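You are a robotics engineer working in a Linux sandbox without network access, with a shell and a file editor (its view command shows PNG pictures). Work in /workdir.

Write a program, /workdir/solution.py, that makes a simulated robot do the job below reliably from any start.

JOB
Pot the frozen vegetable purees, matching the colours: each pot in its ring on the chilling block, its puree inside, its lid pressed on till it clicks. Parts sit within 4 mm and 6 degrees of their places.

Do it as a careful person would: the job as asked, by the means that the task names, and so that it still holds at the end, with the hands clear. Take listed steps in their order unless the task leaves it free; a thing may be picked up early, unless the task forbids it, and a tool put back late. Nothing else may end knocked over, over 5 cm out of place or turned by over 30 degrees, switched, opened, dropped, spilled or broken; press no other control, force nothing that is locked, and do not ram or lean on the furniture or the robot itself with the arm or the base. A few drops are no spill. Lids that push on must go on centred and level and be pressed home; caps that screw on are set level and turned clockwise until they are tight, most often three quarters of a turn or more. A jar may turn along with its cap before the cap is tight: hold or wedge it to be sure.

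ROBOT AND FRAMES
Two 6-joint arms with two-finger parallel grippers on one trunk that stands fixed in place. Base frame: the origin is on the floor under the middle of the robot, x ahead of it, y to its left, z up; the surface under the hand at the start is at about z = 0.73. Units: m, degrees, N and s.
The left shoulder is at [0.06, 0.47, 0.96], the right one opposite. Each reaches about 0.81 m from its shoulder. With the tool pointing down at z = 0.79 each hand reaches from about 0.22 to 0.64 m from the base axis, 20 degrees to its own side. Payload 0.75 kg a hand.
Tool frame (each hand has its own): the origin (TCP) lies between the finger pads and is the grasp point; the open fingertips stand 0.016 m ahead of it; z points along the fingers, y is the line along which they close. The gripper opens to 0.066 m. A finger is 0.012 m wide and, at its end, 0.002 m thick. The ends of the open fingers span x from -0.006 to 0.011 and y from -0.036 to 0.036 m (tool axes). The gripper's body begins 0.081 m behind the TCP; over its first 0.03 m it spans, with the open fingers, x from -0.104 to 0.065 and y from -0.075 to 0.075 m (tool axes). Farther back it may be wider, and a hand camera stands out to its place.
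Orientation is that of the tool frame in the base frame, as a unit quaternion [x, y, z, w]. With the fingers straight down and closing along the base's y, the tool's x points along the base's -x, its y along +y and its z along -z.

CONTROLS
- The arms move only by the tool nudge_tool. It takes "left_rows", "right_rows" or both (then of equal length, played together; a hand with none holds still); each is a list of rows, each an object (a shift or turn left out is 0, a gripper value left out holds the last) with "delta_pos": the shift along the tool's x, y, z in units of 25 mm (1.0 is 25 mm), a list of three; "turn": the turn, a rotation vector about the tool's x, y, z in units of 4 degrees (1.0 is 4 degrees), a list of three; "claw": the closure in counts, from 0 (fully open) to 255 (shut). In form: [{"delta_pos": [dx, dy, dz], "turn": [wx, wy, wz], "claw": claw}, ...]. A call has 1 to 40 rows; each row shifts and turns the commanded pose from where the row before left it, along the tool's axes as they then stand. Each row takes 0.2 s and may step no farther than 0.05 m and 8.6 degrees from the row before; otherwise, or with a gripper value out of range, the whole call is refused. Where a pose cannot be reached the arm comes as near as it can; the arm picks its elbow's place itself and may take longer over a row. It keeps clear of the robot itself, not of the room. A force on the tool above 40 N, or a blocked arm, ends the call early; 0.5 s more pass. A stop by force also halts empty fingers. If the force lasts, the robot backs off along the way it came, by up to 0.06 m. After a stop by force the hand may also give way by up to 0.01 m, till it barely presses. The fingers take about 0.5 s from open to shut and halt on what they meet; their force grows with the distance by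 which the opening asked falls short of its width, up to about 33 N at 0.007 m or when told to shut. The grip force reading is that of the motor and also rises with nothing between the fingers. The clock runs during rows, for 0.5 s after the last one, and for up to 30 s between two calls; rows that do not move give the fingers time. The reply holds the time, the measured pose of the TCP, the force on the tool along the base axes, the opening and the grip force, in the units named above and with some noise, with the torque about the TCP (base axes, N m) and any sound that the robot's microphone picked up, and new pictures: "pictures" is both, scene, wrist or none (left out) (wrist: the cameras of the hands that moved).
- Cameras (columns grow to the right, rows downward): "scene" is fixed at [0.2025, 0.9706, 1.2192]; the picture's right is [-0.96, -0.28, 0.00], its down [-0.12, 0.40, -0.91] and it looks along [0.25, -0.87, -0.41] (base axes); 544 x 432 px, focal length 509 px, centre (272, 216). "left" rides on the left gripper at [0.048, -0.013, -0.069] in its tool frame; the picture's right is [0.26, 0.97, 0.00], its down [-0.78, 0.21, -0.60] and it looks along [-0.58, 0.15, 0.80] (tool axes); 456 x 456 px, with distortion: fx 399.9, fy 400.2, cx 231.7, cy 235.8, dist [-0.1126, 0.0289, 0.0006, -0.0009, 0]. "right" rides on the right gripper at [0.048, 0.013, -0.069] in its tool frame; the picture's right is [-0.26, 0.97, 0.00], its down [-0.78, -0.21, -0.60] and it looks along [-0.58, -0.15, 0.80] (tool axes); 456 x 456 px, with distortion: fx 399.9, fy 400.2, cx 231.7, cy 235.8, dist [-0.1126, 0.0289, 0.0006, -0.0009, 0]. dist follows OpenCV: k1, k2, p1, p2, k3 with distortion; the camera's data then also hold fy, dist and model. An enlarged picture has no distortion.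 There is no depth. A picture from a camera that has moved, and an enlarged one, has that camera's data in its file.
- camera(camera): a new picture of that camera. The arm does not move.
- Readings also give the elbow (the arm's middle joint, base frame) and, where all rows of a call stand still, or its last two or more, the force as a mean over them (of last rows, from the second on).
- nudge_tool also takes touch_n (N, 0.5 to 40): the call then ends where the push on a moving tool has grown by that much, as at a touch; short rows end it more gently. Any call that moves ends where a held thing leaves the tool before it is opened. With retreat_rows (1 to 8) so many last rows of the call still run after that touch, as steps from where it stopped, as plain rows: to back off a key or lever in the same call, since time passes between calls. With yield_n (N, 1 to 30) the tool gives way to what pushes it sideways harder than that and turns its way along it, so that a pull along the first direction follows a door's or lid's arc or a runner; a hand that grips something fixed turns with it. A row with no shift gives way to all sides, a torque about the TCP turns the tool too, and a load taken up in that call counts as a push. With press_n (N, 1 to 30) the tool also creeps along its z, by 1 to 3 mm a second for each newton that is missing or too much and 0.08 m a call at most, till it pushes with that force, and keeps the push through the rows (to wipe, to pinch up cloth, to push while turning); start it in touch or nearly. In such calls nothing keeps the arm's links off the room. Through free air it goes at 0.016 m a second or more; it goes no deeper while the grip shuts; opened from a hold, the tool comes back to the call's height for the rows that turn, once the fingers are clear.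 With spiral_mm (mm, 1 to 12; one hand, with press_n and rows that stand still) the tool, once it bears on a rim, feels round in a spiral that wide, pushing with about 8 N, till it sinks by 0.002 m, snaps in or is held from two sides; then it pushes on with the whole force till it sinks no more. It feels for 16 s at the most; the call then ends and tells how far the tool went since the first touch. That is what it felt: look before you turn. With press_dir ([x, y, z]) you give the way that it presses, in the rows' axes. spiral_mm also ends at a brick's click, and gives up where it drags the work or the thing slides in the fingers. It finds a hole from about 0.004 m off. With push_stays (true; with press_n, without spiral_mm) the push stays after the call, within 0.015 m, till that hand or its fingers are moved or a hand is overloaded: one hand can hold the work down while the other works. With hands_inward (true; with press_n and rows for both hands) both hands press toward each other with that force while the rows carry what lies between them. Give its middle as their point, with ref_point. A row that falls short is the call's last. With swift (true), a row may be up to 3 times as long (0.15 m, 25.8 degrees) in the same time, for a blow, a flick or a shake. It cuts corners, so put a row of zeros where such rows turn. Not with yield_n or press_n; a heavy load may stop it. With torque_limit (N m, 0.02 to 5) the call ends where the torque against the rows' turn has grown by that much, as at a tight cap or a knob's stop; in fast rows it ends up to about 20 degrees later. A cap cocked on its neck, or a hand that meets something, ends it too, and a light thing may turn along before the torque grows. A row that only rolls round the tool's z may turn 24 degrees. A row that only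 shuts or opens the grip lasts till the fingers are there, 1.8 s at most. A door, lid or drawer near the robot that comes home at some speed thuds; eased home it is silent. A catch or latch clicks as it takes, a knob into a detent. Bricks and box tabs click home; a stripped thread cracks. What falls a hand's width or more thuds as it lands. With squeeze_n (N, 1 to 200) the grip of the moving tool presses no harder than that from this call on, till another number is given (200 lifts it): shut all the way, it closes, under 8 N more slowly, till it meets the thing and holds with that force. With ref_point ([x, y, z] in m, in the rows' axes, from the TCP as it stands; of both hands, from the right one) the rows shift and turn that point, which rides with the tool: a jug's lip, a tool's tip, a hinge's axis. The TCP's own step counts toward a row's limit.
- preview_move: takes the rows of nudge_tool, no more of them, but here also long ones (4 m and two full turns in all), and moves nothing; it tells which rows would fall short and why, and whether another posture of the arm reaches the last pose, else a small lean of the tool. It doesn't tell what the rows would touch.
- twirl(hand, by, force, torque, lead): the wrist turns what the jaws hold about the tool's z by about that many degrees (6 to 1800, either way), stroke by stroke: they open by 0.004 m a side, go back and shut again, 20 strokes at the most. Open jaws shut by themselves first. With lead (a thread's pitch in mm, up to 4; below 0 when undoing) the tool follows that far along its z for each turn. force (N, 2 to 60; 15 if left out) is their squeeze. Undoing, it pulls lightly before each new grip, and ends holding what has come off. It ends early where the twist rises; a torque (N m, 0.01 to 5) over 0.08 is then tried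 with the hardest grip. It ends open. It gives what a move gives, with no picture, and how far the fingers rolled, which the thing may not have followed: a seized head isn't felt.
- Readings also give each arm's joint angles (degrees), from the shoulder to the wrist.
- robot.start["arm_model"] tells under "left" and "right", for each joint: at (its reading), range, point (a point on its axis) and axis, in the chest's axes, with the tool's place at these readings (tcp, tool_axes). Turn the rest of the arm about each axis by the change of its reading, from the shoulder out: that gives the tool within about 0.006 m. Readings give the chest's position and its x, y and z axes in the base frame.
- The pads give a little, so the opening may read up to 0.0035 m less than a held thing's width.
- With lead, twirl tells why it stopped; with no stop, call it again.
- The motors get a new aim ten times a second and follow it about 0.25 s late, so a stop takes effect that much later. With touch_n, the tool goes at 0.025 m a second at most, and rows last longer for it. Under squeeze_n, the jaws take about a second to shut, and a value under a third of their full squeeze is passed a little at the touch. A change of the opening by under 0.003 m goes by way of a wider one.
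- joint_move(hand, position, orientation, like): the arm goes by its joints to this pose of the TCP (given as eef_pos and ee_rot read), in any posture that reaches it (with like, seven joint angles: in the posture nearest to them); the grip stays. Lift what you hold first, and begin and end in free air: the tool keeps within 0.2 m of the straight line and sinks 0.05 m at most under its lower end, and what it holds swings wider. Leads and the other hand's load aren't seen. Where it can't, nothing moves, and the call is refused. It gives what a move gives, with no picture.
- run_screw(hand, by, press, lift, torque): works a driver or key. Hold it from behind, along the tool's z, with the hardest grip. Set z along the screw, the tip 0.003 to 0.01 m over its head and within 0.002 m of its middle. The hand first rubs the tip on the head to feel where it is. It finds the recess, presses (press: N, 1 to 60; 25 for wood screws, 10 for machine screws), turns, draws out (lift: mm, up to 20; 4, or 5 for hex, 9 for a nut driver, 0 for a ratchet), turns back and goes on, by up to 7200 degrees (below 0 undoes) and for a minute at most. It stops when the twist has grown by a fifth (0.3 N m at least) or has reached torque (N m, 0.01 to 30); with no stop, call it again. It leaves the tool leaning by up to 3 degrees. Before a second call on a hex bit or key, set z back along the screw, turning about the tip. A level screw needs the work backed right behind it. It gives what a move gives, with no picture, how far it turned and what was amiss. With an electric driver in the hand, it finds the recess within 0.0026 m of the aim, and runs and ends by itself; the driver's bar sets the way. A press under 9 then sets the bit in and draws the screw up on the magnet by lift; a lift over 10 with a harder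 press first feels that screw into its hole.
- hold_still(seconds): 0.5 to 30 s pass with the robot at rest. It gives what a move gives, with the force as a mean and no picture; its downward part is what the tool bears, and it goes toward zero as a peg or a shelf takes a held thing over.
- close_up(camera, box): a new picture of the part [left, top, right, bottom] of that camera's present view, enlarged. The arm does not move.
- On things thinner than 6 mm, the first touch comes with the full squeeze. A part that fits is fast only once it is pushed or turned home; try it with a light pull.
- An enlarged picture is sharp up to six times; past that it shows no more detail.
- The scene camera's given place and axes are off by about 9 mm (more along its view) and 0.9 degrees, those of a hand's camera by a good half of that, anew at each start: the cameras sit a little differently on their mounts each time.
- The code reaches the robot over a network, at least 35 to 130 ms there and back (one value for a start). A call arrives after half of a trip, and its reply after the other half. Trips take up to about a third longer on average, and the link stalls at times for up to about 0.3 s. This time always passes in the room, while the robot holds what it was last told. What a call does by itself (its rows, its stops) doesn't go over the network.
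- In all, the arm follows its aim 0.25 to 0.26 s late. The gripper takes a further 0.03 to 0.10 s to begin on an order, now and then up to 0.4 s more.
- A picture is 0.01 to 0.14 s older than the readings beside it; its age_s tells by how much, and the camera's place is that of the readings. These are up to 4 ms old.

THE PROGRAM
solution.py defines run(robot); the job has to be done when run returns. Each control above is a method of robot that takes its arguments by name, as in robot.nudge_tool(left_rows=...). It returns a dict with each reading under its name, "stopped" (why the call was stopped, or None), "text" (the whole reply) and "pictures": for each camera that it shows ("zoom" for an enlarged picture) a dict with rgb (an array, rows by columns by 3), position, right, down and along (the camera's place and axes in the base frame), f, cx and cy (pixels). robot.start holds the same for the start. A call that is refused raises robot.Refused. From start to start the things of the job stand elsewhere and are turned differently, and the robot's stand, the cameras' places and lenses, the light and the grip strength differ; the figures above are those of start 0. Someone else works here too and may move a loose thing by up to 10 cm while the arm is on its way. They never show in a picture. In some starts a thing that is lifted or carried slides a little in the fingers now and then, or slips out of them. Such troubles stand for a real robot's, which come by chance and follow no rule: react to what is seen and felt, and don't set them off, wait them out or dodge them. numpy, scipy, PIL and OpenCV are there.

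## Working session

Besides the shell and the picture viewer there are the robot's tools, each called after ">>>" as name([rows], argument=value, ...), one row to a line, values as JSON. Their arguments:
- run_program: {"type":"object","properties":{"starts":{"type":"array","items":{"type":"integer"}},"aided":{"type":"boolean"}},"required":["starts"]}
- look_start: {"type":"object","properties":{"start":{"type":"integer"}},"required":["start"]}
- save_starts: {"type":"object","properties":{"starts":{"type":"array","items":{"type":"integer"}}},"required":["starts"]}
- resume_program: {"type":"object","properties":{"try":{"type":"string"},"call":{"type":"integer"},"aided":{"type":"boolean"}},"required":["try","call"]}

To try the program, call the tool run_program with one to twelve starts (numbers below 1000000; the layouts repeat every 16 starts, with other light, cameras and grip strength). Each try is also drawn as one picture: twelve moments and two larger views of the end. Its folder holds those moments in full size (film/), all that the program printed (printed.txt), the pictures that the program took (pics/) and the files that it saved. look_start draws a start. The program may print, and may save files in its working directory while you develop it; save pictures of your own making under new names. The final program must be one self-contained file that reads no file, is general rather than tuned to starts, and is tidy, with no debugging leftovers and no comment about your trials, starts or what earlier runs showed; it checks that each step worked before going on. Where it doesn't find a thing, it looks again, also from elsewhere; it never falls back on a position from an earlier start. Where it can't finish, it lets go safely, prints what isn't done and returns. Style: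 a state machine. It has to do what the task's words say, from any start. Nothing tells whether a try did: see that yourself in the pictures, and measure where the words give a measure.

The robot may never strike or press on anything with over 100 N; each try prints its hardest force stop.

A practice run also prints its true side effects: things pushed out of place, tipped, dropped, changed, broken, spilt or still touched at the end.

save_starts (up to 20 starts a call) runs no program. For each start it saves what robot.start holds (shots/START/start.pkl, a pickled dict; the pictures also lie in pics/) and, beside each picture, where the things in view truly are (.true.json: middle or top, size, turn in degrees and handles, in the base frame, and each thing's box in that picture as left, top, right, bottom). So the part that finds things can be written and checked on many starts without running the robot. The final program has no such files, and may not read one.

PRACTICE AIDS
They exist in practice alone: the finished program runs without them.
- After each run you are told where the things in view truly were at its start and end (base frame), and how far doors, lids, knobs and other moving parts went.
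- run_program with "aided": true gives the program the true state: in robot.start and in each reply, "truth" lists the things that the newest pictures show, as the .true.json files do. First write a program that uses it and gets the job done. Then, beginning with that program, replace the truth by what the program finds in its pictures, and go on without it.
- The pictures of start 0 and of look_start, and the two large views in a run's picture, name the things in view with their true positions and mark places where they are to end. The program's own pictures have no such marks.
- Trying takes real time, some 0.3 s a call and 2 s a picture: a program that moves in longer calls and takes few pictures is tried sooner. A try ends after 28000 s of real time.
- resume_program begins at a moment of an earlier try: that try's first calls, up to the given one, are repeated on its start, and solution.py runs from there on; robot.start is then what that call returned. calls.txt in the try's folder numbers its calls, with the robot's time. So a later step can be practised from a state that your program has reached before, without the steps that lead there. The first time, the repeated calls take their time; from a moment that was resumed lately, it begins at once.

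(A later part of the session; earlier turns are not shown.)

View /workdir/runs/002_start1/pics/000_scene.png

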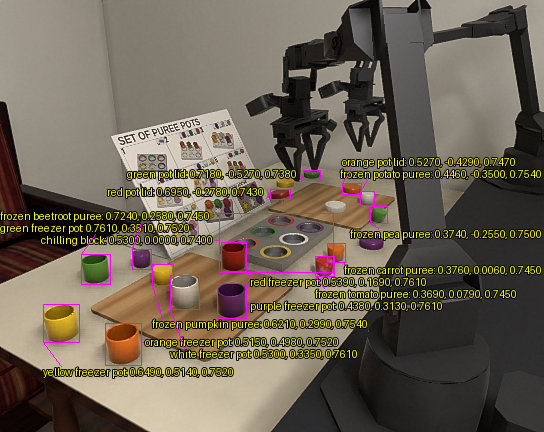

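```bash
cd /workdir; cat > tab.py <<'E'
import json,glob,pickle
for s in range(16):
    T={}
    for c in ['scene','left','right']:
        for t in json.load(open(f'shots/{s}/pics/000_{c}.true.json'))['things']:
            T.setdefault(t['name'],t).setdefault('in',[]).append(c[0])
    st=pickle.load(open(f'shots/{s}/start.pkl','rb'))
    print('start',s,len(T),st['left_eef_pos'],st['right_eef_pos'],st['pictures']['scene']['position'],st['pictures']['scene']['along'],st['pictures']['scene']['f'],st['chest position'])
    for n in sorted(T,key=lambda n:(n.split()[-1],n)):
        t=T[n]; print('   %-24s'%n,t['centre'],'yaw',t['yaw'],'tilt',t['tilt'],t['foot_top_z'],''.join(t['in']), {k:v for k,v in t.items() if k not in('name','centre','yaw','tilt','foot_top_z','in','box','size')} or '')
E
python3 tab.py
```

```text
start 0 16 [0.3411, 0.0921, 1.0342] [0.3879, -0.1499, 0.9711] [0.2025 0.9706 1.2192] [ 0.2532 -0.8745 -0.4136] 509.3 [0.0, 0.0001, 0.9599]
   chilling block           [0.53, 0.0, 0.74] yaw -90.0 tilt 0 [0.73, 0.75] slr 
   green pot lid            [0.398, -0.15, 0.743] yaw 175.0 tilt 11 [0.728, 0.757] slr 
   orange pot lid           [0.669, -0.468, 0.742] yaw 18.0 tilt 10 [0.73, 0.755] slr 
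   red pot lid              [0.537, -0.179, 0.747] yaw -24.0 tilt 0 [0.739, 0.754] slr 
   green freezer pot        [0.754, 0.276, 0.752] yaw 87.0 tilt 0 [0.73, 0.774] slr 
   orange freezer pot       [0.632, 0.284, 0.761] yaw 42.0 tilt 0 [0.739, 0.783] slr 
   purple freezer pot       [0.374, 0.324, 0.757] yaw 33.0 tilt 16 [0.727, 0.788] slr 
   red freezer pot          [0.599, 0.197, 0.761] yaw -46.0 tilt 0 [0.739, 0.783] slr 
   white freezer pot        [0.682, 0.457, 0.757] yaw -99.0 tilt 15 [0.727, 0.788] slr 
   yellow freezer pot       [0.565, 0.383, 0.761] yaw -5.0 tilt 0 [0.739, 0.783] slr 
   frozen beetroot puree    [0.323, 0.006, 0.745] yaw -178.0 tilt 0 [0.73, 0.761] slr 
   frozen carrot puree      [0.4, 0.077, 0.745] yaw 176.0 tilt 0 [0.73, 0.761] slr 
   frozen pea puree         [0.595, -0.341, 0.754] yaw 99.0 tilt 0 [0.739, 0.77] slr 
   frozen potato puree      [0.503, -0.422, 0.754] yaw 104.0 tilt 0 [0.739, 0.77] slr 
   frozen pumpkin puree     [0.493, 0.484, 0.745] yaw -127.0 tilt 0 [0.73, 0.761] slr 
   frozen tomato puree      [0.418, 0.227, 0.754] yaw 103.0 tilt 0 [0.739, 0.77] slr 
start 1 16 [0.3965, 0.1286, 0.9673] [0.3892, -0.1476, 0.9646] [-0.0239  0.9159  1.227 ] [ 0.4891 -0.7846 -0.381 ] 488.9 [0.0002, 0.0, 0.9599]
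   chilling block           [0.53, 0.0, 0.74] yaw -90.0 tilt 0 [0.73, 0.75] slr 
   green pot lid            [0.718, -0.527, 0.738] yaw 48.0 tilt 0 [0.73, 0.745] slr 
   orange pot lid           [0.527, -0.429, 0.747] yaw -25.0 tilt 0 [0.739, 0.754] slr 
   red pot lid              [0.695, -0.278, 0.743] yaw -8.0 tilt 10 [0.729, 0.756] slr 
   green freezer pot        [0.761, 0.351, 0.752] yaw 53.0 tilt 0 [0.73, 0.774] slr 
   orange freezer pot       [0.515, 0.498, 0.752] yaw 25.0 tilt 0 [0.73, 0.774] slr 
   purple freezer pot       [0.438, 0.313, 0.761] yaw -109.0 tilt 0 [0.739, 0.783] slr 
   red freezer pot          [0.539, 0.169, 0.761] yaw -91.0 tilt 0 [0.739, 0.783] slr 
   white freezer pot        [0.53, 0.335, 0.761] yaw -13.0 tilt 0 [0.739, 0.783] slr 
   yellow freezer pot       [0.649, 0.514, 0.752] yaw 42.0 tilt 0 [0.73, 0.774] slr 
   frozen beetroot puree    [0.724, 0.258, 0.745] yaw -23.0 tilt 0 [0.73, 0.761] slr 
   frozen carrot puree      [0.376, 0.006, 0.745] yaw -96.0 tilt 0 [0.73, 0.761] slr 
   frozen pea puree         [0.374, -0.255, 0.75] yaw -127.0 tilt 19 [0.726, 0.773] slr 
   frozen potato puree      [0.446, -0.35, 0.754] yaw 52.0 tilt 0 [0.739, 0.77] slr 
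   frozen pumpkin puree     [0.621, 0.299, 0.754] yaw -36.0 tilt 0 [0.739, 0.77] slr 
   frozen tomato puree      [0.369, 0.079, 0.745] yaw -176.0 tilt 0 [0.73, 0.761] slr 
start 2 16 [0.3714, 0.1917, 1.0224] [0.2782, -0.0783, 1.048] [0.2436 1.0171 1.0989] [ 0.2568 -0.9269 -0.2737] 584.5 [0.0001, -0.0, 0.9603]
   chilling block           [0.555, 0.015, 0.74] yaw -88.0 tilt 0 [0.73, 0.75] slr 
   green pot lid            [0.399, -0.152, 0.743] yaw 44.0 tilt 11 [0.728, 0.757] slr 
   orange pot lid           [0.632, -0.557, 0.738] yaw 91.0 tilt 0 [0.73, 0.745] slr 
   red pot lid              [0.653, -0.405, 0.747] yaw -114.0 tilt 0 [0.739, 0.754] slr 
   green freezer pot        [0.624, 0.52, 0.752] yaw -95.0 tilt 0 [0.73, 0.774] slr 
   orange freezer pot       [0.246, 0.306, 0.752] yaw -13.0 tilt 0 [0.73, 0.774] slr 
   purple freezer pot       [0.368, 0.214, 0.756] yaw -124.0 tilt 13 [0.727, 0.786] slr 
   red freezer pot          [0.514, 0.274, 0.761] yaw 104.0 tilt 0 [0.739, 0.783] slr 
   white freezer pot        [0.748, 0.347, 0.752] yaw -129.0 tilt 0 [0.73, 0.774] slr 
   yellow freezer pot       [0.639, 0.314, 0.761] yaw 79.0 tilt 0 [0.739, 0.783] slr 
   frozen beetroot puree    [0.434, 0.414, 0.754] yaw 97.0 tilt 0 [0.739, 0.77] slr 
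   frozen carrot puree      [0.402, 0.035, 0.745] yaw 12.0 tilt 0 [0.73, 0.761] slr 
   frozen pea puree         [0.338, -0.462, 0.745] yaw 58.0 tilt 0 [0.73, 0.761] slr 
   frozen potato puree      [0.334, 0.02, 0.745] yaw 21.0 tilt 0 [0.73, 0.761] slr 
   frozen pumpkin puree     [0.519, 0.483, 0.745] yaw 123.0 tilt 0 [0.73, 0.761] slr 
   frozen tomato puree      [0.637, 0.239, 0.754] yaw 87.0 tilt 0 [0.739, 0.77] slr 
start 3 16 [0.2776, 0.0833, 1.0694] [0.314, -0.162, 1.0307] [-0.2808  1.0788  1.3453] [ 0.5589 -0.7407 -0.3728] 593.5 [-0.0, -0.0, 0.9601]
   chilling block           [0.524, 0.006, 0.74] yaw -81.0 tilt 0 [0.73, 0.75] slr 
   green pot lid            [0.613, -0.389, 0.747] yaw -163.0 tilt 0 [0.739, 0.754] slr 
   orange pot lid           [0.643, -0.515, 0.738] yaw 45.0 tilt 0 [0.73, 0.745] slr 
   red pot lid              [0.332, -0.282, 0.738] yaw -112.0 tilt 0 [0.73, 0.745] slr 
   green freezer pot        [0.339, 0.248, 0.752] yaw 126.0 tilt 0 [0.73, 0.774] slr 
   orange freezer pot       [0.547, 0.463, 0.757] yaw 108.0 tilt 14 [0.728, 0.786] slr 
   purple freezer pot       [0.489, 0.237, 0.761] yaw -66.0 tilt 0 [0.739, 0.783] slr 
   red freezer pot          [0.298, 0.029, 0.752] yaw -12.0 tilt 0 [0.73, 0.774] slr 
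   white freezer pot        [0.78, 0.427, 0.752] yaw 108.0 tilt 0 [0.73, 0.774] slr 
   yellow freezer pot       [0.737, 0.304, 0.752] yaw -150.0 tilt 0 [0.73, 0.774] slr 
   frozen beetroot puree    [0.325, 0.121, 0.745] yaw 138.0 tilt 0 [0.73, 0.761] slr 
   frozen carrot puree      [0.367, -0.166, 0.745] yaw -80.0 tilt 0 [0.73, 0.761] slr 
   frozen pea puree         [0.458, -0.51, 0.745] yaw 18.0 tilt 0 [0.73, 0.761] slr 
   frozen potato puree      [0.374, -0.047, 0.745] yaw -56.0 tilt 0 [0.73, 0.761] slr 
   frozen pumpkin puree     [0.375, 0.404, 0.75] yaw -3.0 tilt 20 [0.729, 0.772] slr 
   frozen tomato puree      [0.561, 0.208, 0.754] yaw 115.0 tilt 0 [0.739, 0.77] slr 
start 4 16 [0.3225, 0.1457, 1.043] [0.3762, -0.181, 0.9751] [0.1776 1.0038 1.0754] [ 0.3167 -0.9152 -0.2493] 528.8 [0.0, 0.0001, 0.9599]
   chilling block           [0.546, -0.009, 0.74] yaw -96.0 tilt 0 [0.73, 0.75] slr 
   green pot lid            [0.337, -0.252, 0.738] yaw 45.0 tilt 0 [0.73, 0.745] slr 
   orange pot lid           [0.621, -0.515, 0.738] yaw 81.0 tilt 0 [0.73, 0.745] slr 
   red pot lid              [0.621, -0.248, 0.747] yaw -61.0 tilt 0 [0.739, 0.754] slr 
   green freezer pot        [0.608, 0.334, 0.761] yaw -23.0 tilt 0 [0.739, 0.783] slr 
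   orange freezer pot       [0.713, 0.427, 0.752] yaw -134.0 tilt 0 [0.73, 0.774] slr 
   purple freezer pot       [0.453, 0.419, 0.761] yaw 79.0 tilt 0 [0.739, 0.783] slr 
   red freezer pot          [0.301, 0.38, 0.752] yaw 88.0 tilt 0 [0.73, 0.774] slr 
   white freezer pot        [0.352, 0.298, 0.757] yaw -39.0 tilt 14 [0.727, 0.786] slr 
   yellow freezer pot       [0.474, 0.254, 0.761] yaw 76.0 tilt 0 [0.739, 0.783] slr 
   frozen beetroot puree    [0.37, -0.012, 0.745] yaw -87.0 tilt 0 [0.73, 0.761] slr 
   frozen carrot puree      [0.44, -0.246, 0.754] yaw 107.0 tilt 0 [0.739, 0.77] slr 
   frozen pea puree         [0.362, -0.128, 0.745] yaw -83.0 tilt 0 [0.73, 0.761] slr 
   frozen potato puree      [0.408, -0.489, 0.745] yaw -62.0 tilt 0 [0.73, 0.761] slr 
   frozen pumpkin puree     [0.491, 0.334, 0.754] yaw 70.0 tilt 0 [0.739, 0.77] slr 
   frozen tomato puree      [0.566, 0.515, 0.745] yaw 140.0 tilt 0 [0.73, 0.761] slr 
start 5 16 [0.3362, 0.1076, 0.9852] [0.3621, -0.2088, 1.0511] [0.0838 0.8968 1.2555] [ 0.4575 -0.763  -0.4566] 546.5 [0.0001, 0.0001, 0.96]
   chilling block           [0.553, 0.009, 0.74] yaw -97.0 tilt 0 [0.73, 0.75] slr 
   green pot lid            [0.543, -0.5, 0.738] yaw -58.0 tilt 0 [0.73, 0.745] slr 
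   orange pot lid           [0.544, -0.392, 0.747] yaw -126.0 tilt 0 [0.739, 0.754] slr 
   red pot lid              [0.376, -0.112, 0.738] yaw -104.0 tilt 0 [0.73, 0.745] slr 
   green freezer pot        [0.759, 0.282, 0.752] yaw -37.0 tilt 0 [0.73, 0.774] slr 
   orange freezer pot       [0.587, 0.296, 0.761] yaw 10.0 tilt 0 [0.739, 0.783] slr 
   purple freezer pot       [0.288, 0.172, 0.752] yaw 18.0 tilt 0 [0.73, 0.774] slr 
   red freezer pot          [0.425, 0.492, 0.752] yaw -103.0 tilt 0 [0.73, 0.774] slr 
   white freezer pot        [0.73, 0.382, 0.752] yaw -46.0 tilt 0 [0.73, 0.774] slr 
   yellow freezer pot       [0.479, 0.215, 0.761] yaw 49.0 tilt 0 [0.739, 0.783] slr 
   frozen beetroot puree    [0.33, -0.007, 0.745] yaw -109.0 tilt 0 [0.73, 0.761] slr 
   frozen carrot puree      [0.4, 0.099, 0.745] yaw -123.0 tilt 0 [0.73, 0.761] slr 
   frozen pea puree         [0.375, -0.203, 0.75] yaw 2.0 tilt 20 [0.729, 0.772] slr 
   frozen potato puree      [0.557, -0.169, 0.754] yaw -132.0 tilt 0 [0.739, 0.77] slr 
   frozen pumpkin puree     [0.299, 0.361, 0.745] yaw -3.0 tilt 0 [0.73, 0.761] slr 
   frozen tomato puree      [0.618, 0.504, 0.745] yaw 22.0 tilt 0 [0.73, 0.761] slr 
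start 6 16 [0.2757, 0.0876, 1.0629] [0.377, -0.1774, 0.9862] [-0.2186  1.094   1.4075] [ 0.4903 -0.7649 -0.4177] 593.5 [-0.0, 0.0001, 0.96]
   chilling block           [0.48, -0.002, 0.74] yaw 0.0 tilt 0 [0.73, 0.75] slr 
   green pot lid            [0.558, -0.506, 0.738] yaw -25.0 tilt 0 [0.73, 0.745] slr 
   orange pot lid           [0.728, -0.463, 0.738] yaw -70.0 tilt 0 [0.73, 0.745] slr 
   red pot lid              [0.473, -0.151, 0.744] yaw 160.0 tilt 13 [0.728, 0.759] slr 
   green freezer pot        [0.759, 0.411, 0.752] yaw 87.0 tilt 0 [0.73, 0.774] slr 
   orange freezer pot       [0.323, 0.17, 0.752] yaw 26.0 tilt 0 [0.73, 0.774] slr 
   purple freezer pot       [0.689, 0.32, 0.757] yaw -2.0 tilt 14 [0.729, 0.785] slr 
   red freezer pot          [0.449, 0.431, 0.761] yaw 102.0 tilt 0 [0.739, 0.783] slr 
   white freezer pot        [0.541, 0.436, 0.761] yaw -173.0 tilt 0 [0.739, 0.783] slr 
   yellow freezer pot       [0.522, 0.31, 0.761] yaw 12.0 tilt 0 [0.739, 0.783] slr 
   frozen beetroot puree    [0.317, 0.326, 0.745] yaw -85.0 tilt 0 [0.73, 0.761] slr 
   frozen carrot puree      [0.368, -0.507, 0.745] yaw -98.0 tilt 0 [0.73, 0.761] slr 
   frozen pea puree         [0.352, -0.391, 0.745] yaw -21.0 tilt 0 [0.73, 0.761] slr 
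   frozen potato puree      [0.45, -0.274, 0.754] yaw 75.0 tilt 0 [0.739, 0.77] slr 
   frozen pumpkin puree     [0.296, 0.254, 0.745] yaw 44.0 tilt 0 [0.73, 0.761] slr 
   frozen tomato puree      [0.603, 0.414, 0.754] yaw -85.0 tilt 0 [0.739, 0.77] slr 
start 7 16 [0.3699, 0.194, 0.9845] [0.3082, -0.1724, 1.0561] [-0.5015  1.3735  1.4416] [ 0.5586 -0.7509 -0.3524] 593.5 [0.0001, 0.0001, 0.9603]
   chilling block           [0.507, 0.008, 0.74] yaw -94.0 tilt 0 [0.73, 0.75] slr 
   green pot lid            [0.36, -0.197, 0.738] yaw -150.0 tilt 0 [0.73, 0.745] slr 
   orange pot lid           [0.766, -0.364, 0.738] yaw 152.0 tilt 0 [0.73, 0.745] slr 
   red pot lid              [0.615, -0.394, 0.747] yaw -163.0 tilt 0 [0.739, 0.754] slr 
   green freezer pot        [0.56, 0.472, 0.756] yaw -167.0 tilt 13 [0.728, 0.785] slr 
   orange freezer pot       [0.516, 0.366, 0.761] yaw -61.0 tilt 0 [0.739, 0.783] slr 
   purple freezer pot       [0.719, 0.279, 0.752] yaw 42.0 tilt 0 [0.73, 0.774] slr 
   red freezer pot          [0.329, 0.134, 0.752] yaw 107.0 tilt 0 [0.73, 0.774] slr 
   white freezer pot        [0.371, 0.427, 0.758] yaw 47.0 tilt 17 [0.726, 0.789] slr 
   yellow freezer pot       [0.668, 0.468, 0.757] yaw -104.0 tilt 15 [0.728, 0.786] slr 
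   frozen beetroot puree    [0.472, 0.203, 0.754] yaw -153.0 tilt 0 [0.739, 0.77] slr 
   frozen carrot puree      [0.507, -0.336, 0.754] yaw 63.0 tilt 0 [0.739, 0.77] slr 
   frozen pea puree         [0.466, -0.417, 0.754] yaw 85.0 tilt 0 [0.739, 0.77] slr 
   frozen potato puree      [0.277, -0.278, 0.745] yaw -82.0 tilt 0 [0.73, 0.761] slr 
   frozen pumpkin puree     [0.43, 0.348, 0.754] yaw -59.0 tilt 0 [0.739, 0.77] slr 
   frozen tomato puree      [0.76, 0.372, 0.745] yaw 179.0 tilt 0 [0.73, 0.761] slr 
start 8 16 [0.3201, 0.1497, 1.0655] [0.3257, -0.1366, 1.0058] [0.1976 0.891  1.313 ] [ 0.3276 -0.7648 -0.5548] 478.3 [0.0001, -0.0001, 0.9601]
   chilling block           [0.448, -0.003, 0.74] yaw 99.0 tilt 0 [0.73, 0.75] slr 
   green pot lid            [0.612, -0.024, 0.738] yaw 58.0 tilt 0 [0.73, 0.745] slr 
   orange pot lid           [0.547, -0.354, 0.747] yaw 81.0 tilt 0 [0.739, 0.754] slr 
   red pot lid              [0.612, 0.111, 0.738] yaw -107.0 tilt 0 [0.73, 0.745] slr 
   green freezer pot        [0.693, 0.361, 0.756] yaw 158.0 tilt 12 [0.728, 0.785] slr 
   orange freezer pot       [0.376, 0.389, 0.758] yaw 96.0 tilt 17 [0.728, 0.787] slr 
   purple freezer pot       [0.518, 0.41, 0.761] yaw 109.0 tilt 0 [0.739, 0.783] slr 
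   red freezer pot          [0.421, 0.507, 0.752] yaw -140.0 tilt 0 [0.73, 0.774] slr 
   white freezer pot        [0.523, 0.509, 0.752] yaw -9.0 tilt 0 [0.73, 0.774] slr 
   yellow freezer pot       [0.775, 0.436, 0.752] yaw -67.0 tilt 0 [0.73, 0.774] slr 
   frozen beetroot puree    [0.61, 0.287, 0.754] yaw 29.0 tilt 0 [0.739, 0.77] slr 
   frozen carrot puree      [0.647, -0.374, 0.754] yaw -7.0 tilt 0 [0.739, 0.77] slr 
   frozen pea puree         [0.45, -0.332, 0.754] yaw 21.0 tilt 0 [0.739, 0.77] slr 
   frozen potato puree      [0.29, -0.154, 0.745] yaw -156.0 tilt 0 [0.73, 0.761] slr 
   frozen pumpkin puree     [0.601, 0.519, 0.745] yaw 92.0 tilt 0 [0.73, 0.761] slr 
   frozen tomato puree      [0.319, 0.224, 0.745] yaw -73.0 tilt 0 [0.73, 0.761] slr 
start 9 16 [0.3407, 0.0937, 0.9964] [0.3205, -0.1485, 1.0212] [0.0597 0.9383 1.0819] [ 0.4488 -0.8587 -0.2473] 593.5 [0.0, 0.0001, 0.9599]
   chilling block           [0.571, 0.007, 0.74] yaw -89.0 tilt 0 [0.73, 0.75] slr 
   green pot lid            [0.281, -0.299, 0.738] yaw -82.0 tilt 0 [0.73, 0.745] slr 
   orange pot lid           [0.67, -0.492, 0.738] yaw 167.0 tilt 0 [0.73, 0.745] slr 
   red pot lid              [0.432, -0.312, 0.747] yaw -180.0 tilt 0 [0.739, 0.754] slr 
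   green freezer pot        [0.511, 0.491, 0.752] yaw -86.0 tilt 0 [0.73, 0.774] slr 
   orange freezer pot       [0.393, 0.146, 0.757] yaw 164.0 tilt 14 [0.728, 0.786] slr 
   purple freezer pot       [0.306, 0.191, 0.752] yaw 3.0 tilt 0 [0.73, 0.774] slr 
   red freezer pot          [0.441, 0.308, 0.761] yaw -31.0 tilt 0 [0.739, 0.783] slr 
   white freezer pot        [0.531, 0.266, 0.761] yaw -173.0 tilt 0 [0.739, 0.783] slr 
   yellow freezer pot       [0.61, 0.294, 0.761] yaw -149.0 tilt 0 [0.739, 0.783] slr 
   frozen beetroot puree    [0.373, 0.027, 0.745] yaw -116.0 tilt 0 [0.73, 0.761] slr 
   frozen carrot puree      [0.463, -0.422, 0.754] yaw -100.0 tilt 0 [0.739, 0.77] slr 
   frozen pea puree         [0.546, -0.228, 0.754] yaw 153.0 tilt 0 [0.739, 0.77] slr 
   frozen potato puree      [0.332, -0.179, 0.745] yaw 70.0 tilt 0 [0.73, 0.761] slr 
   frozen pumpkin puree     [0.71, 0.27, 0.745] yaw -129.0 tilt 0 [0.73, 0.761] slr 
   frozen tomato puree      [0.442, 0.415, 0.754] yaw 75.0 tilt 0 [0.739, 0.77] slr 
start 10 16 [0.3435, 0.0809, 0.9802] [0.3548, -0.2203, 1.0245] [-0.8714  1.7754  1.6083] [ 0.5949 -0.7322 -0.3317] 593.5 [0.0001, -0.0001, 0.9601]
   chilling block           [0.53, 0.0, 0.74] yaw -90.0 tilt 0 [0.73, 0.75] slr 
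   green pot lid            [0.336, -0.3, 0.738] yaw 149.0 tilt 0 [0.73, 0.745] slr 
   orange pot lid           [0.523, -0.175, 0.747] yaw -170.0 tilt 0 [0.739, 0.754] slr 
   red pot lid              [0.342, 0.071, 0.738] yaw -157.0 tilt 0 [0.73, 0.745] slr 
   green freezer pot        [0.386, 0.489, 0.752] yaw 166.0 tilt 0 [0.73, 0.774] slr 
   orange freezer pot       [0.485, 0.312, 0.761] yaw 3.0 tilt 0 [0.739, 0.783] slr 
   purple freezer pot       [0.66, 0.305, 0.761] yaw 105.0 tilt 0 [0.739, 0.783] slr 
   red freezer pot          [0.536, 0.508, 0.752] yaw -57.0 tilt 0 [0.73, 0.774] slr 
   white freezer pot        [0.748, 0.4, 0.752] yaw -87.0 tilt 0 [0.73, 0.774] slr 
   yellow freezer pot       [0.375, 0.302, 0.758] yaw 64.0 tilt 16 [0.727, 0.788] slr 
   frozen beetroot puree    [0.479, 0.401, 0.754] yaw 62.0 tilt 0 [0.739, 0.77] slr 
   frozen carrot puree      [0.458, -0.463, 0.75] yaw 31.0 tilt 18 [0.727, 0.773] slr 
   frozen pea puree         [0.772, -0.402, 0.745] yaw -60.0 tilt 0 [0.73, 0.761] slr 
   frozen potato puree      [0.36, -0.042, 0.745] yaw 109.0 tilt 0 [0.73, 0.761] slr 
   frozen pumpkin puree     [0.315, 0.15, 0.745] yaw 58.0 tilt 0 [0.73, 0.761] slr 
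   frozen tomato puree      [0.628, 0.387, 0.754] yaw -142.0 tilt 0 [0.739, 0.77] slr 
start 11 16 [0.3249, 0.1398, 1.0099] [0.3914, -0.2138, 0.9906] [-0.2525  1.1879  1.3062] [ 0.5156 -0.7852 -0.3429] 590.9 [-0.0002, -0.0, 0.9598]
   chilling block           [0.382, 0.018, 0.74] yaw -1.0 tilt 0 [0.73, 0.75] slr 
   green pot lid            [0.305, -0.377, 0.738] yaw 65.0 tilt 0 [0.73, 0.745] slr 
   orange pot lid           [0.612, -0.244, 0.747] yaw 69.0 tilt 0 [0.739, 0.754] slr 
   red pot lid              [0.48, -0.177, 0.747] yaw 117.0 tilt 0 [0.739, 0.754] slr 
   green freezer pot        [0.424, 0.466, 0.757] yaw -5.0 tilt 13 [0.729, 0.785] slr 
   orange freezer pot       [0.369, 0.184, 0.757] yaw 38.0 tilt 13 [0.727, 0.786] slr 
   purple freezer pot       [0.6, 0.353, 0.761] yaw -93.0 tilt 0 [0.739, 0.783] slr 
   red freezer pot          [0.559, 0.436, 0.761] yaw -98.0 tilt 0 [0.739, 0.783] slr 
   white freezer pot        [0.715, 0.521, 0.752] yaw 6.0 tilt 0 [0.73, 0.774] slr 
   yellow freezer pot       [0.616, 0.014, 0.752] yaw 164.0 tilt 0 [0.73, 0.774] slr 
   frozen beetroot puree    [0.317, 0.4, 0.745] yaw 95.0 tilt 0 [0.73, 0.761] slr 
   frozen carrot puree      [0.362, -0.125, 0.745] yaw 0.0 tilt 0 [0.73, 0.761] slr 
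   frozen pea puree         [0.331, -0.3, 0.745] yaw -94.0 tilt 0 [0.73, 0.761] slr 
   frozen potato puree      [0.479, -0.317, 0.754] yaw 85.0 tilt 0 [0.739, 0.77] slr 
   frozen pumpkin puree     [0.561, 0.101, 0.745] yaw -107.0 tilt 0 [0.73, 0.761] slr 
   frozen tomato puree      [0.474, 0.3, 0.754] yaw 145.0 tilt 0 [0.739, 0.77] slr 
start 12 16 [0.3736, 0.1868, 1.0211] [0.327, -0.1332, 0.9965] [-0.2331  1.1505  1.4405] [ 0.5058 -0.7241 -0.469 ] 593.5 [0.0001, -0.0001, 0.9601]
   chilling block           [0.546, 0.018, 0.74] yaw -94.0 tilt 0 [0.73, 0.75] slr 
   green pot lid            [0.488, -0.463, 0.743] yaw -156.0 tilt 11 [0.728, 0.758] slr 
   orange pot lid           [0.728, -0.291, 0.738] yaw 96.0 tilt 0 [0.73, 0.745] slr 
   red pot lid              [0.528, -0.175, 0.747] yaw -107.0 tilt 0 [0.739, 0.754] slr 
   green freezer pot        [0.632, 0.301, 0.761] yaw 7.0 tilt 0 [0.739, 0.783] slr 
   orange freezer pot       [0.391, 0.215, 0.761] yaw -18.0 tilt 0 [0.739, 0.783] slr 
   purple freezer pot       [0.75, 0.44, 0.752] yaw -36.0 tilt 0 [0.73, 0.774] slr 
   red freezer pot          [0.403, 0.029, 0.752] yaw 119.0 tilt 0 [0.73, 0.774] slr 
   white freezer pot        [0.422, 0.511, 0.752] yaw 85.0 tilt 0 [0.73, 0.774] slr 
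   yellow freezer pot       [0.526, 0.325, 0.761] yaw 170.0 tilt 0 [0.739, 0.783] slr 
   frozen beetroot puree    [0.314, 0.47, 0.745] yaw -114.0 tilt 0 [0.73, 0.761] slr 
   frozen carrot puree      [0.462, -0.338, 0.754] yaw 96.0 tilt 0 [0.739, 0.77] slr 
   frozen pea puree         [0.432, -0.178, 0.754] yaw 7.0 tilt 0 [0.739, 0.77] slr 
   frozen potato puree      [0.594, -0.393, 0.754] yaw 90.0 tilt 0 [0.739, 0.77] slr 
   frozen pumpkin puree     [0.444, 0.316, 0.754] yaw 60.0 tilt 0 [0.739, 0.77] slr 
   frozen tomato puree      [0.325, 0.068, 0.745] yaw -57.0 tilt 0 [0.73, 0.761] slr 
start 13 16 [0.3154, 0.1609, 1.0705] [0.3294, -0.1277, 1.0407] [0.2168 0.9005 1.2591] [ 0.239  -0.8514 -0.4669] 521.0 [0.0, 0.0, 0.9599]
   chilling block           [0.46, -0.024, 0.74] yaw 11.0 tilt 0 [0.73, 0.75] slr 
   green pot lid            [0.54, -0.296, 0.747] yaw 157.0 tilt 0 [0.739, 0.754] slr 
   orange pot lid           [0.603, -0.528, 0.738] yaw 171.0 tilt 0 [0.73, 0.745] slr 
   red pot lid              [0.29, -0.196, 0.738] yaw 163.0 tilt 0 [0.73, 0.745] slr 
   green freezer pot        [0.524, 0.147, 0.757] yaw 122.0 tilt 16 [0.727, 0.788] slr 
   orange freezer pot       [0.355, 0.235, 0.752] yaw 132.0 tilt 0 [0.73, 0.774] slr 
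   purple freezer pot       [0.382, 0.145, 0.757] yaw 14.0 tilt 14 [0.728, 0.785] slr 
   red freezer pot          [0.386, 0.318, 0.761] yaw -94.0 tilt 0 [0.739, 0.783] slr 
   white freezer pot        [0.539, 0.277, 0.761] yaw -101.0 tilt 0 [0.739, 0.783] slr 
   yellow freezer pot       [0.688, 0.34, 0.757] yaw 172.0 tilt 13 [0.729, 0.784] slr 
   frozen beetroot puree    [0.393, 0.439, 0.754] yaw -10.0 tilt 0 [0.739, 0.77] slr 
   frozen carrot puree      [0.495, -0.537, 0.745] yaw 2.0 tilt 0 [0.73, 0.761] slr 
   frozen pea puree         [0.647, -0.386, 0.754] yaw 2.0 tilt 0 [0.739, 0.77] slr 
   frozen potato puree      [0.536, -0.21, 0.754] yaw 105.0 tilt 0 [0.739, 0.77] slr 
   frozen pumpkin puree     [0.537, 0.458, 0.75] yaw 97.0 tilt 19 [0.728, 0.772] slr 
   frozen tomato puree      [0.617, 0.172, 0.754] yaw -157.0 tilt 0 [0.739, 0.77] slr 
start 14 16 [0.2774, 0.0845, 1.0682] [0.3601, -0.2107, 0.9957] [-0.2638  1.009   1.4601] [ 0.5575 -0.6936 -0.4562] 593.5 [0.0, 0.0001, 0.9599]
   chilling block           [0.535, 0.005, 0.74] yaw -92.0 tilt 0 [0.73, 0.75] slr 
   green pot lid            [0.361, -0.319, 0.738] yaw 89.0 tilt 0 [0.73, 0.745] slr 
   orange pot lid           [0.56, -0.281, 0.747] yaw -70.0 tilt 0 [0.739, 0.754] slr 
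   red pot lid              [0.299, -0.153, 0.738] yaw -146.0 tilt 0 [0.73, 0.745] slr 
   green freezer pot        [0.604, 0.508, 0.752] yaw -123.0 tilt 0 [0.73, 0.774] slr 
   orange freezer pot       [0.452, 0.284, 0.761] yaw -135.0 tilt 0 [0.739, 0.783] slr 
   purple freezer pot       [0.777, 0.346, 0.752] yaw -107.0 tilt 0 [0.73, 0.774] slr 
   red freezer pot          [0.371, 0.192, 0.757] yaw -83.0 tilt 14 [0.729, 0.785] slr 
   white freezer pot        [0.514, 0.459, 0.758] yaw 75.0 tilt 17 [0.728, 0.788] slr 
   yellow freezer pot       [0.277, 0.284, 0.752] yaw 93.0 tilt 0 [0.73, 0.774] slr 
   frozen beetroot puree    [0.394, 0.05, 0.745] yaw -74.0 tilt 0 [0.73, 0.761] slr 
   frozen carrot puree      [0.407, -0.471, 0.745] yaw 44.0 tilt 0 [0.73, 0.761] slr 
   frozen pea puree         [0.504, -0.405, 0.754] yaw 101.0 tilt 0 [0.739, 0.77] slr 
   frozen potato puree      [0.551, -0.575, 0.745] yaw -10.0 tilt 0 [0.73, 0.761] slr 
   frozen pumpkin puree     [0.683, 0.299, 0.75] yaw 12.0 tilt 22 [0.727, 0.773] slr 
   frozen tomato puree      [0.53, 0.185, 0.754] yaw 83.0 tilt 0 [0.739, 0.77] slr 
start 15 16 [0.3703, 0.1938, 0.9984] [0.3343, -0.1115, 0.9942] [0.0328 0.8703 1.2615] [ 0.4344 -0.7785 -0.453 ] 441.5 [-0.0001, -0.0001, 0.9601]
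   chilling block           [0.393, -0.019, 0.74] yaw 176.0 tilt 0 [0.73, 0.75] slr 
   green pot lid            [0.444, -0.379, 0.747] yaw 90.0 tilt 0 [0.739, 0.754] slr 
   orange pot lid           [0.317, -0.258, 0.738] yaw -79.0 tilt 0 [0.73, 0.745] slr 
   red pot lid              [0.773, -0.378, 0.738] yaw 178.0 tilt 0 [0.73, 0.745] slr 
   yellow pot lid           [0.598, -0.049, 0.738] yaw -134.0 tilt 0 [0.73, 0.745] slr 
   green freezer pot        [0.561, 0.423, 0.761] yaw -162.0 tilt 0 [0.739, 0.783] slr 
   orange freezer pot       [0.377, 0.436, 0.758] yaw 99.0 tilt 18 [0.728, 0.788] slr 
   purple freezer pot       [0.737, 0.308, 0.752] yaw -20.0 tilt 0 [0.73, 0.774] slr 
   red freezer pot          [0.705, 0.481, 0.752] yaw -163.0 tilt 0 [0.73, 0.774] slr 
   white freezer pot        [0.36, 0.204, 0.752] yaw -160.0 tilt 0 [0.73, 0.774] slr 
   yellow freezer pot       [0.46, 0.425, 0.761] yaw 4.0 tilt 0 [0.739, 0.783] slr 
   frozen beetroot puree    [0.527, 0.349, 0.754] yaw -78.0 tilt 0 [0.739, 0.77] slr 
   frozen carrot puree      [0.348, -0.182, 0.75] yaw -124.0 tilt 18 [0.727, 0.773] slr 
   frozen pea puree         [0.336, -0.347, 0.745] yaw -155.0 tilt 0 [0.73, 0.761] slr 
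   frozen pumpkin puree     [0.45, 0.148, 0.75] yaw 127.0 tilt 18 [0.727, 0.773] slr 
   frozen tomato puree      [0.767, 0.407, 0.745] yaw 59.0 tilt 0 [0.73, 0.761] slr 
```

```bash
cd /workdir; mkdir -p v; cat > mos.py <<'E'
import pickle,numpy as np
from PIL import Image
for c in ['scene','left','right']:
  for k in range(4):
    ims=[pickle.load(open(f'shots/{s}/start.pkl','rb'))['pictures'][c]['rgb'] for s in range(4*k,4*k+4)]
    im=np.vstack([np.hstack(ims[:2]),np.hstack(ims[2:])])
    Image.fromarray(im).resize((im.shape[1]*3//2,im.shape[0]*3//2),Image.LANCZOS).save(f'v/{c}{k}.png')
E
python3 mos.py
```

```text
(no output)
```

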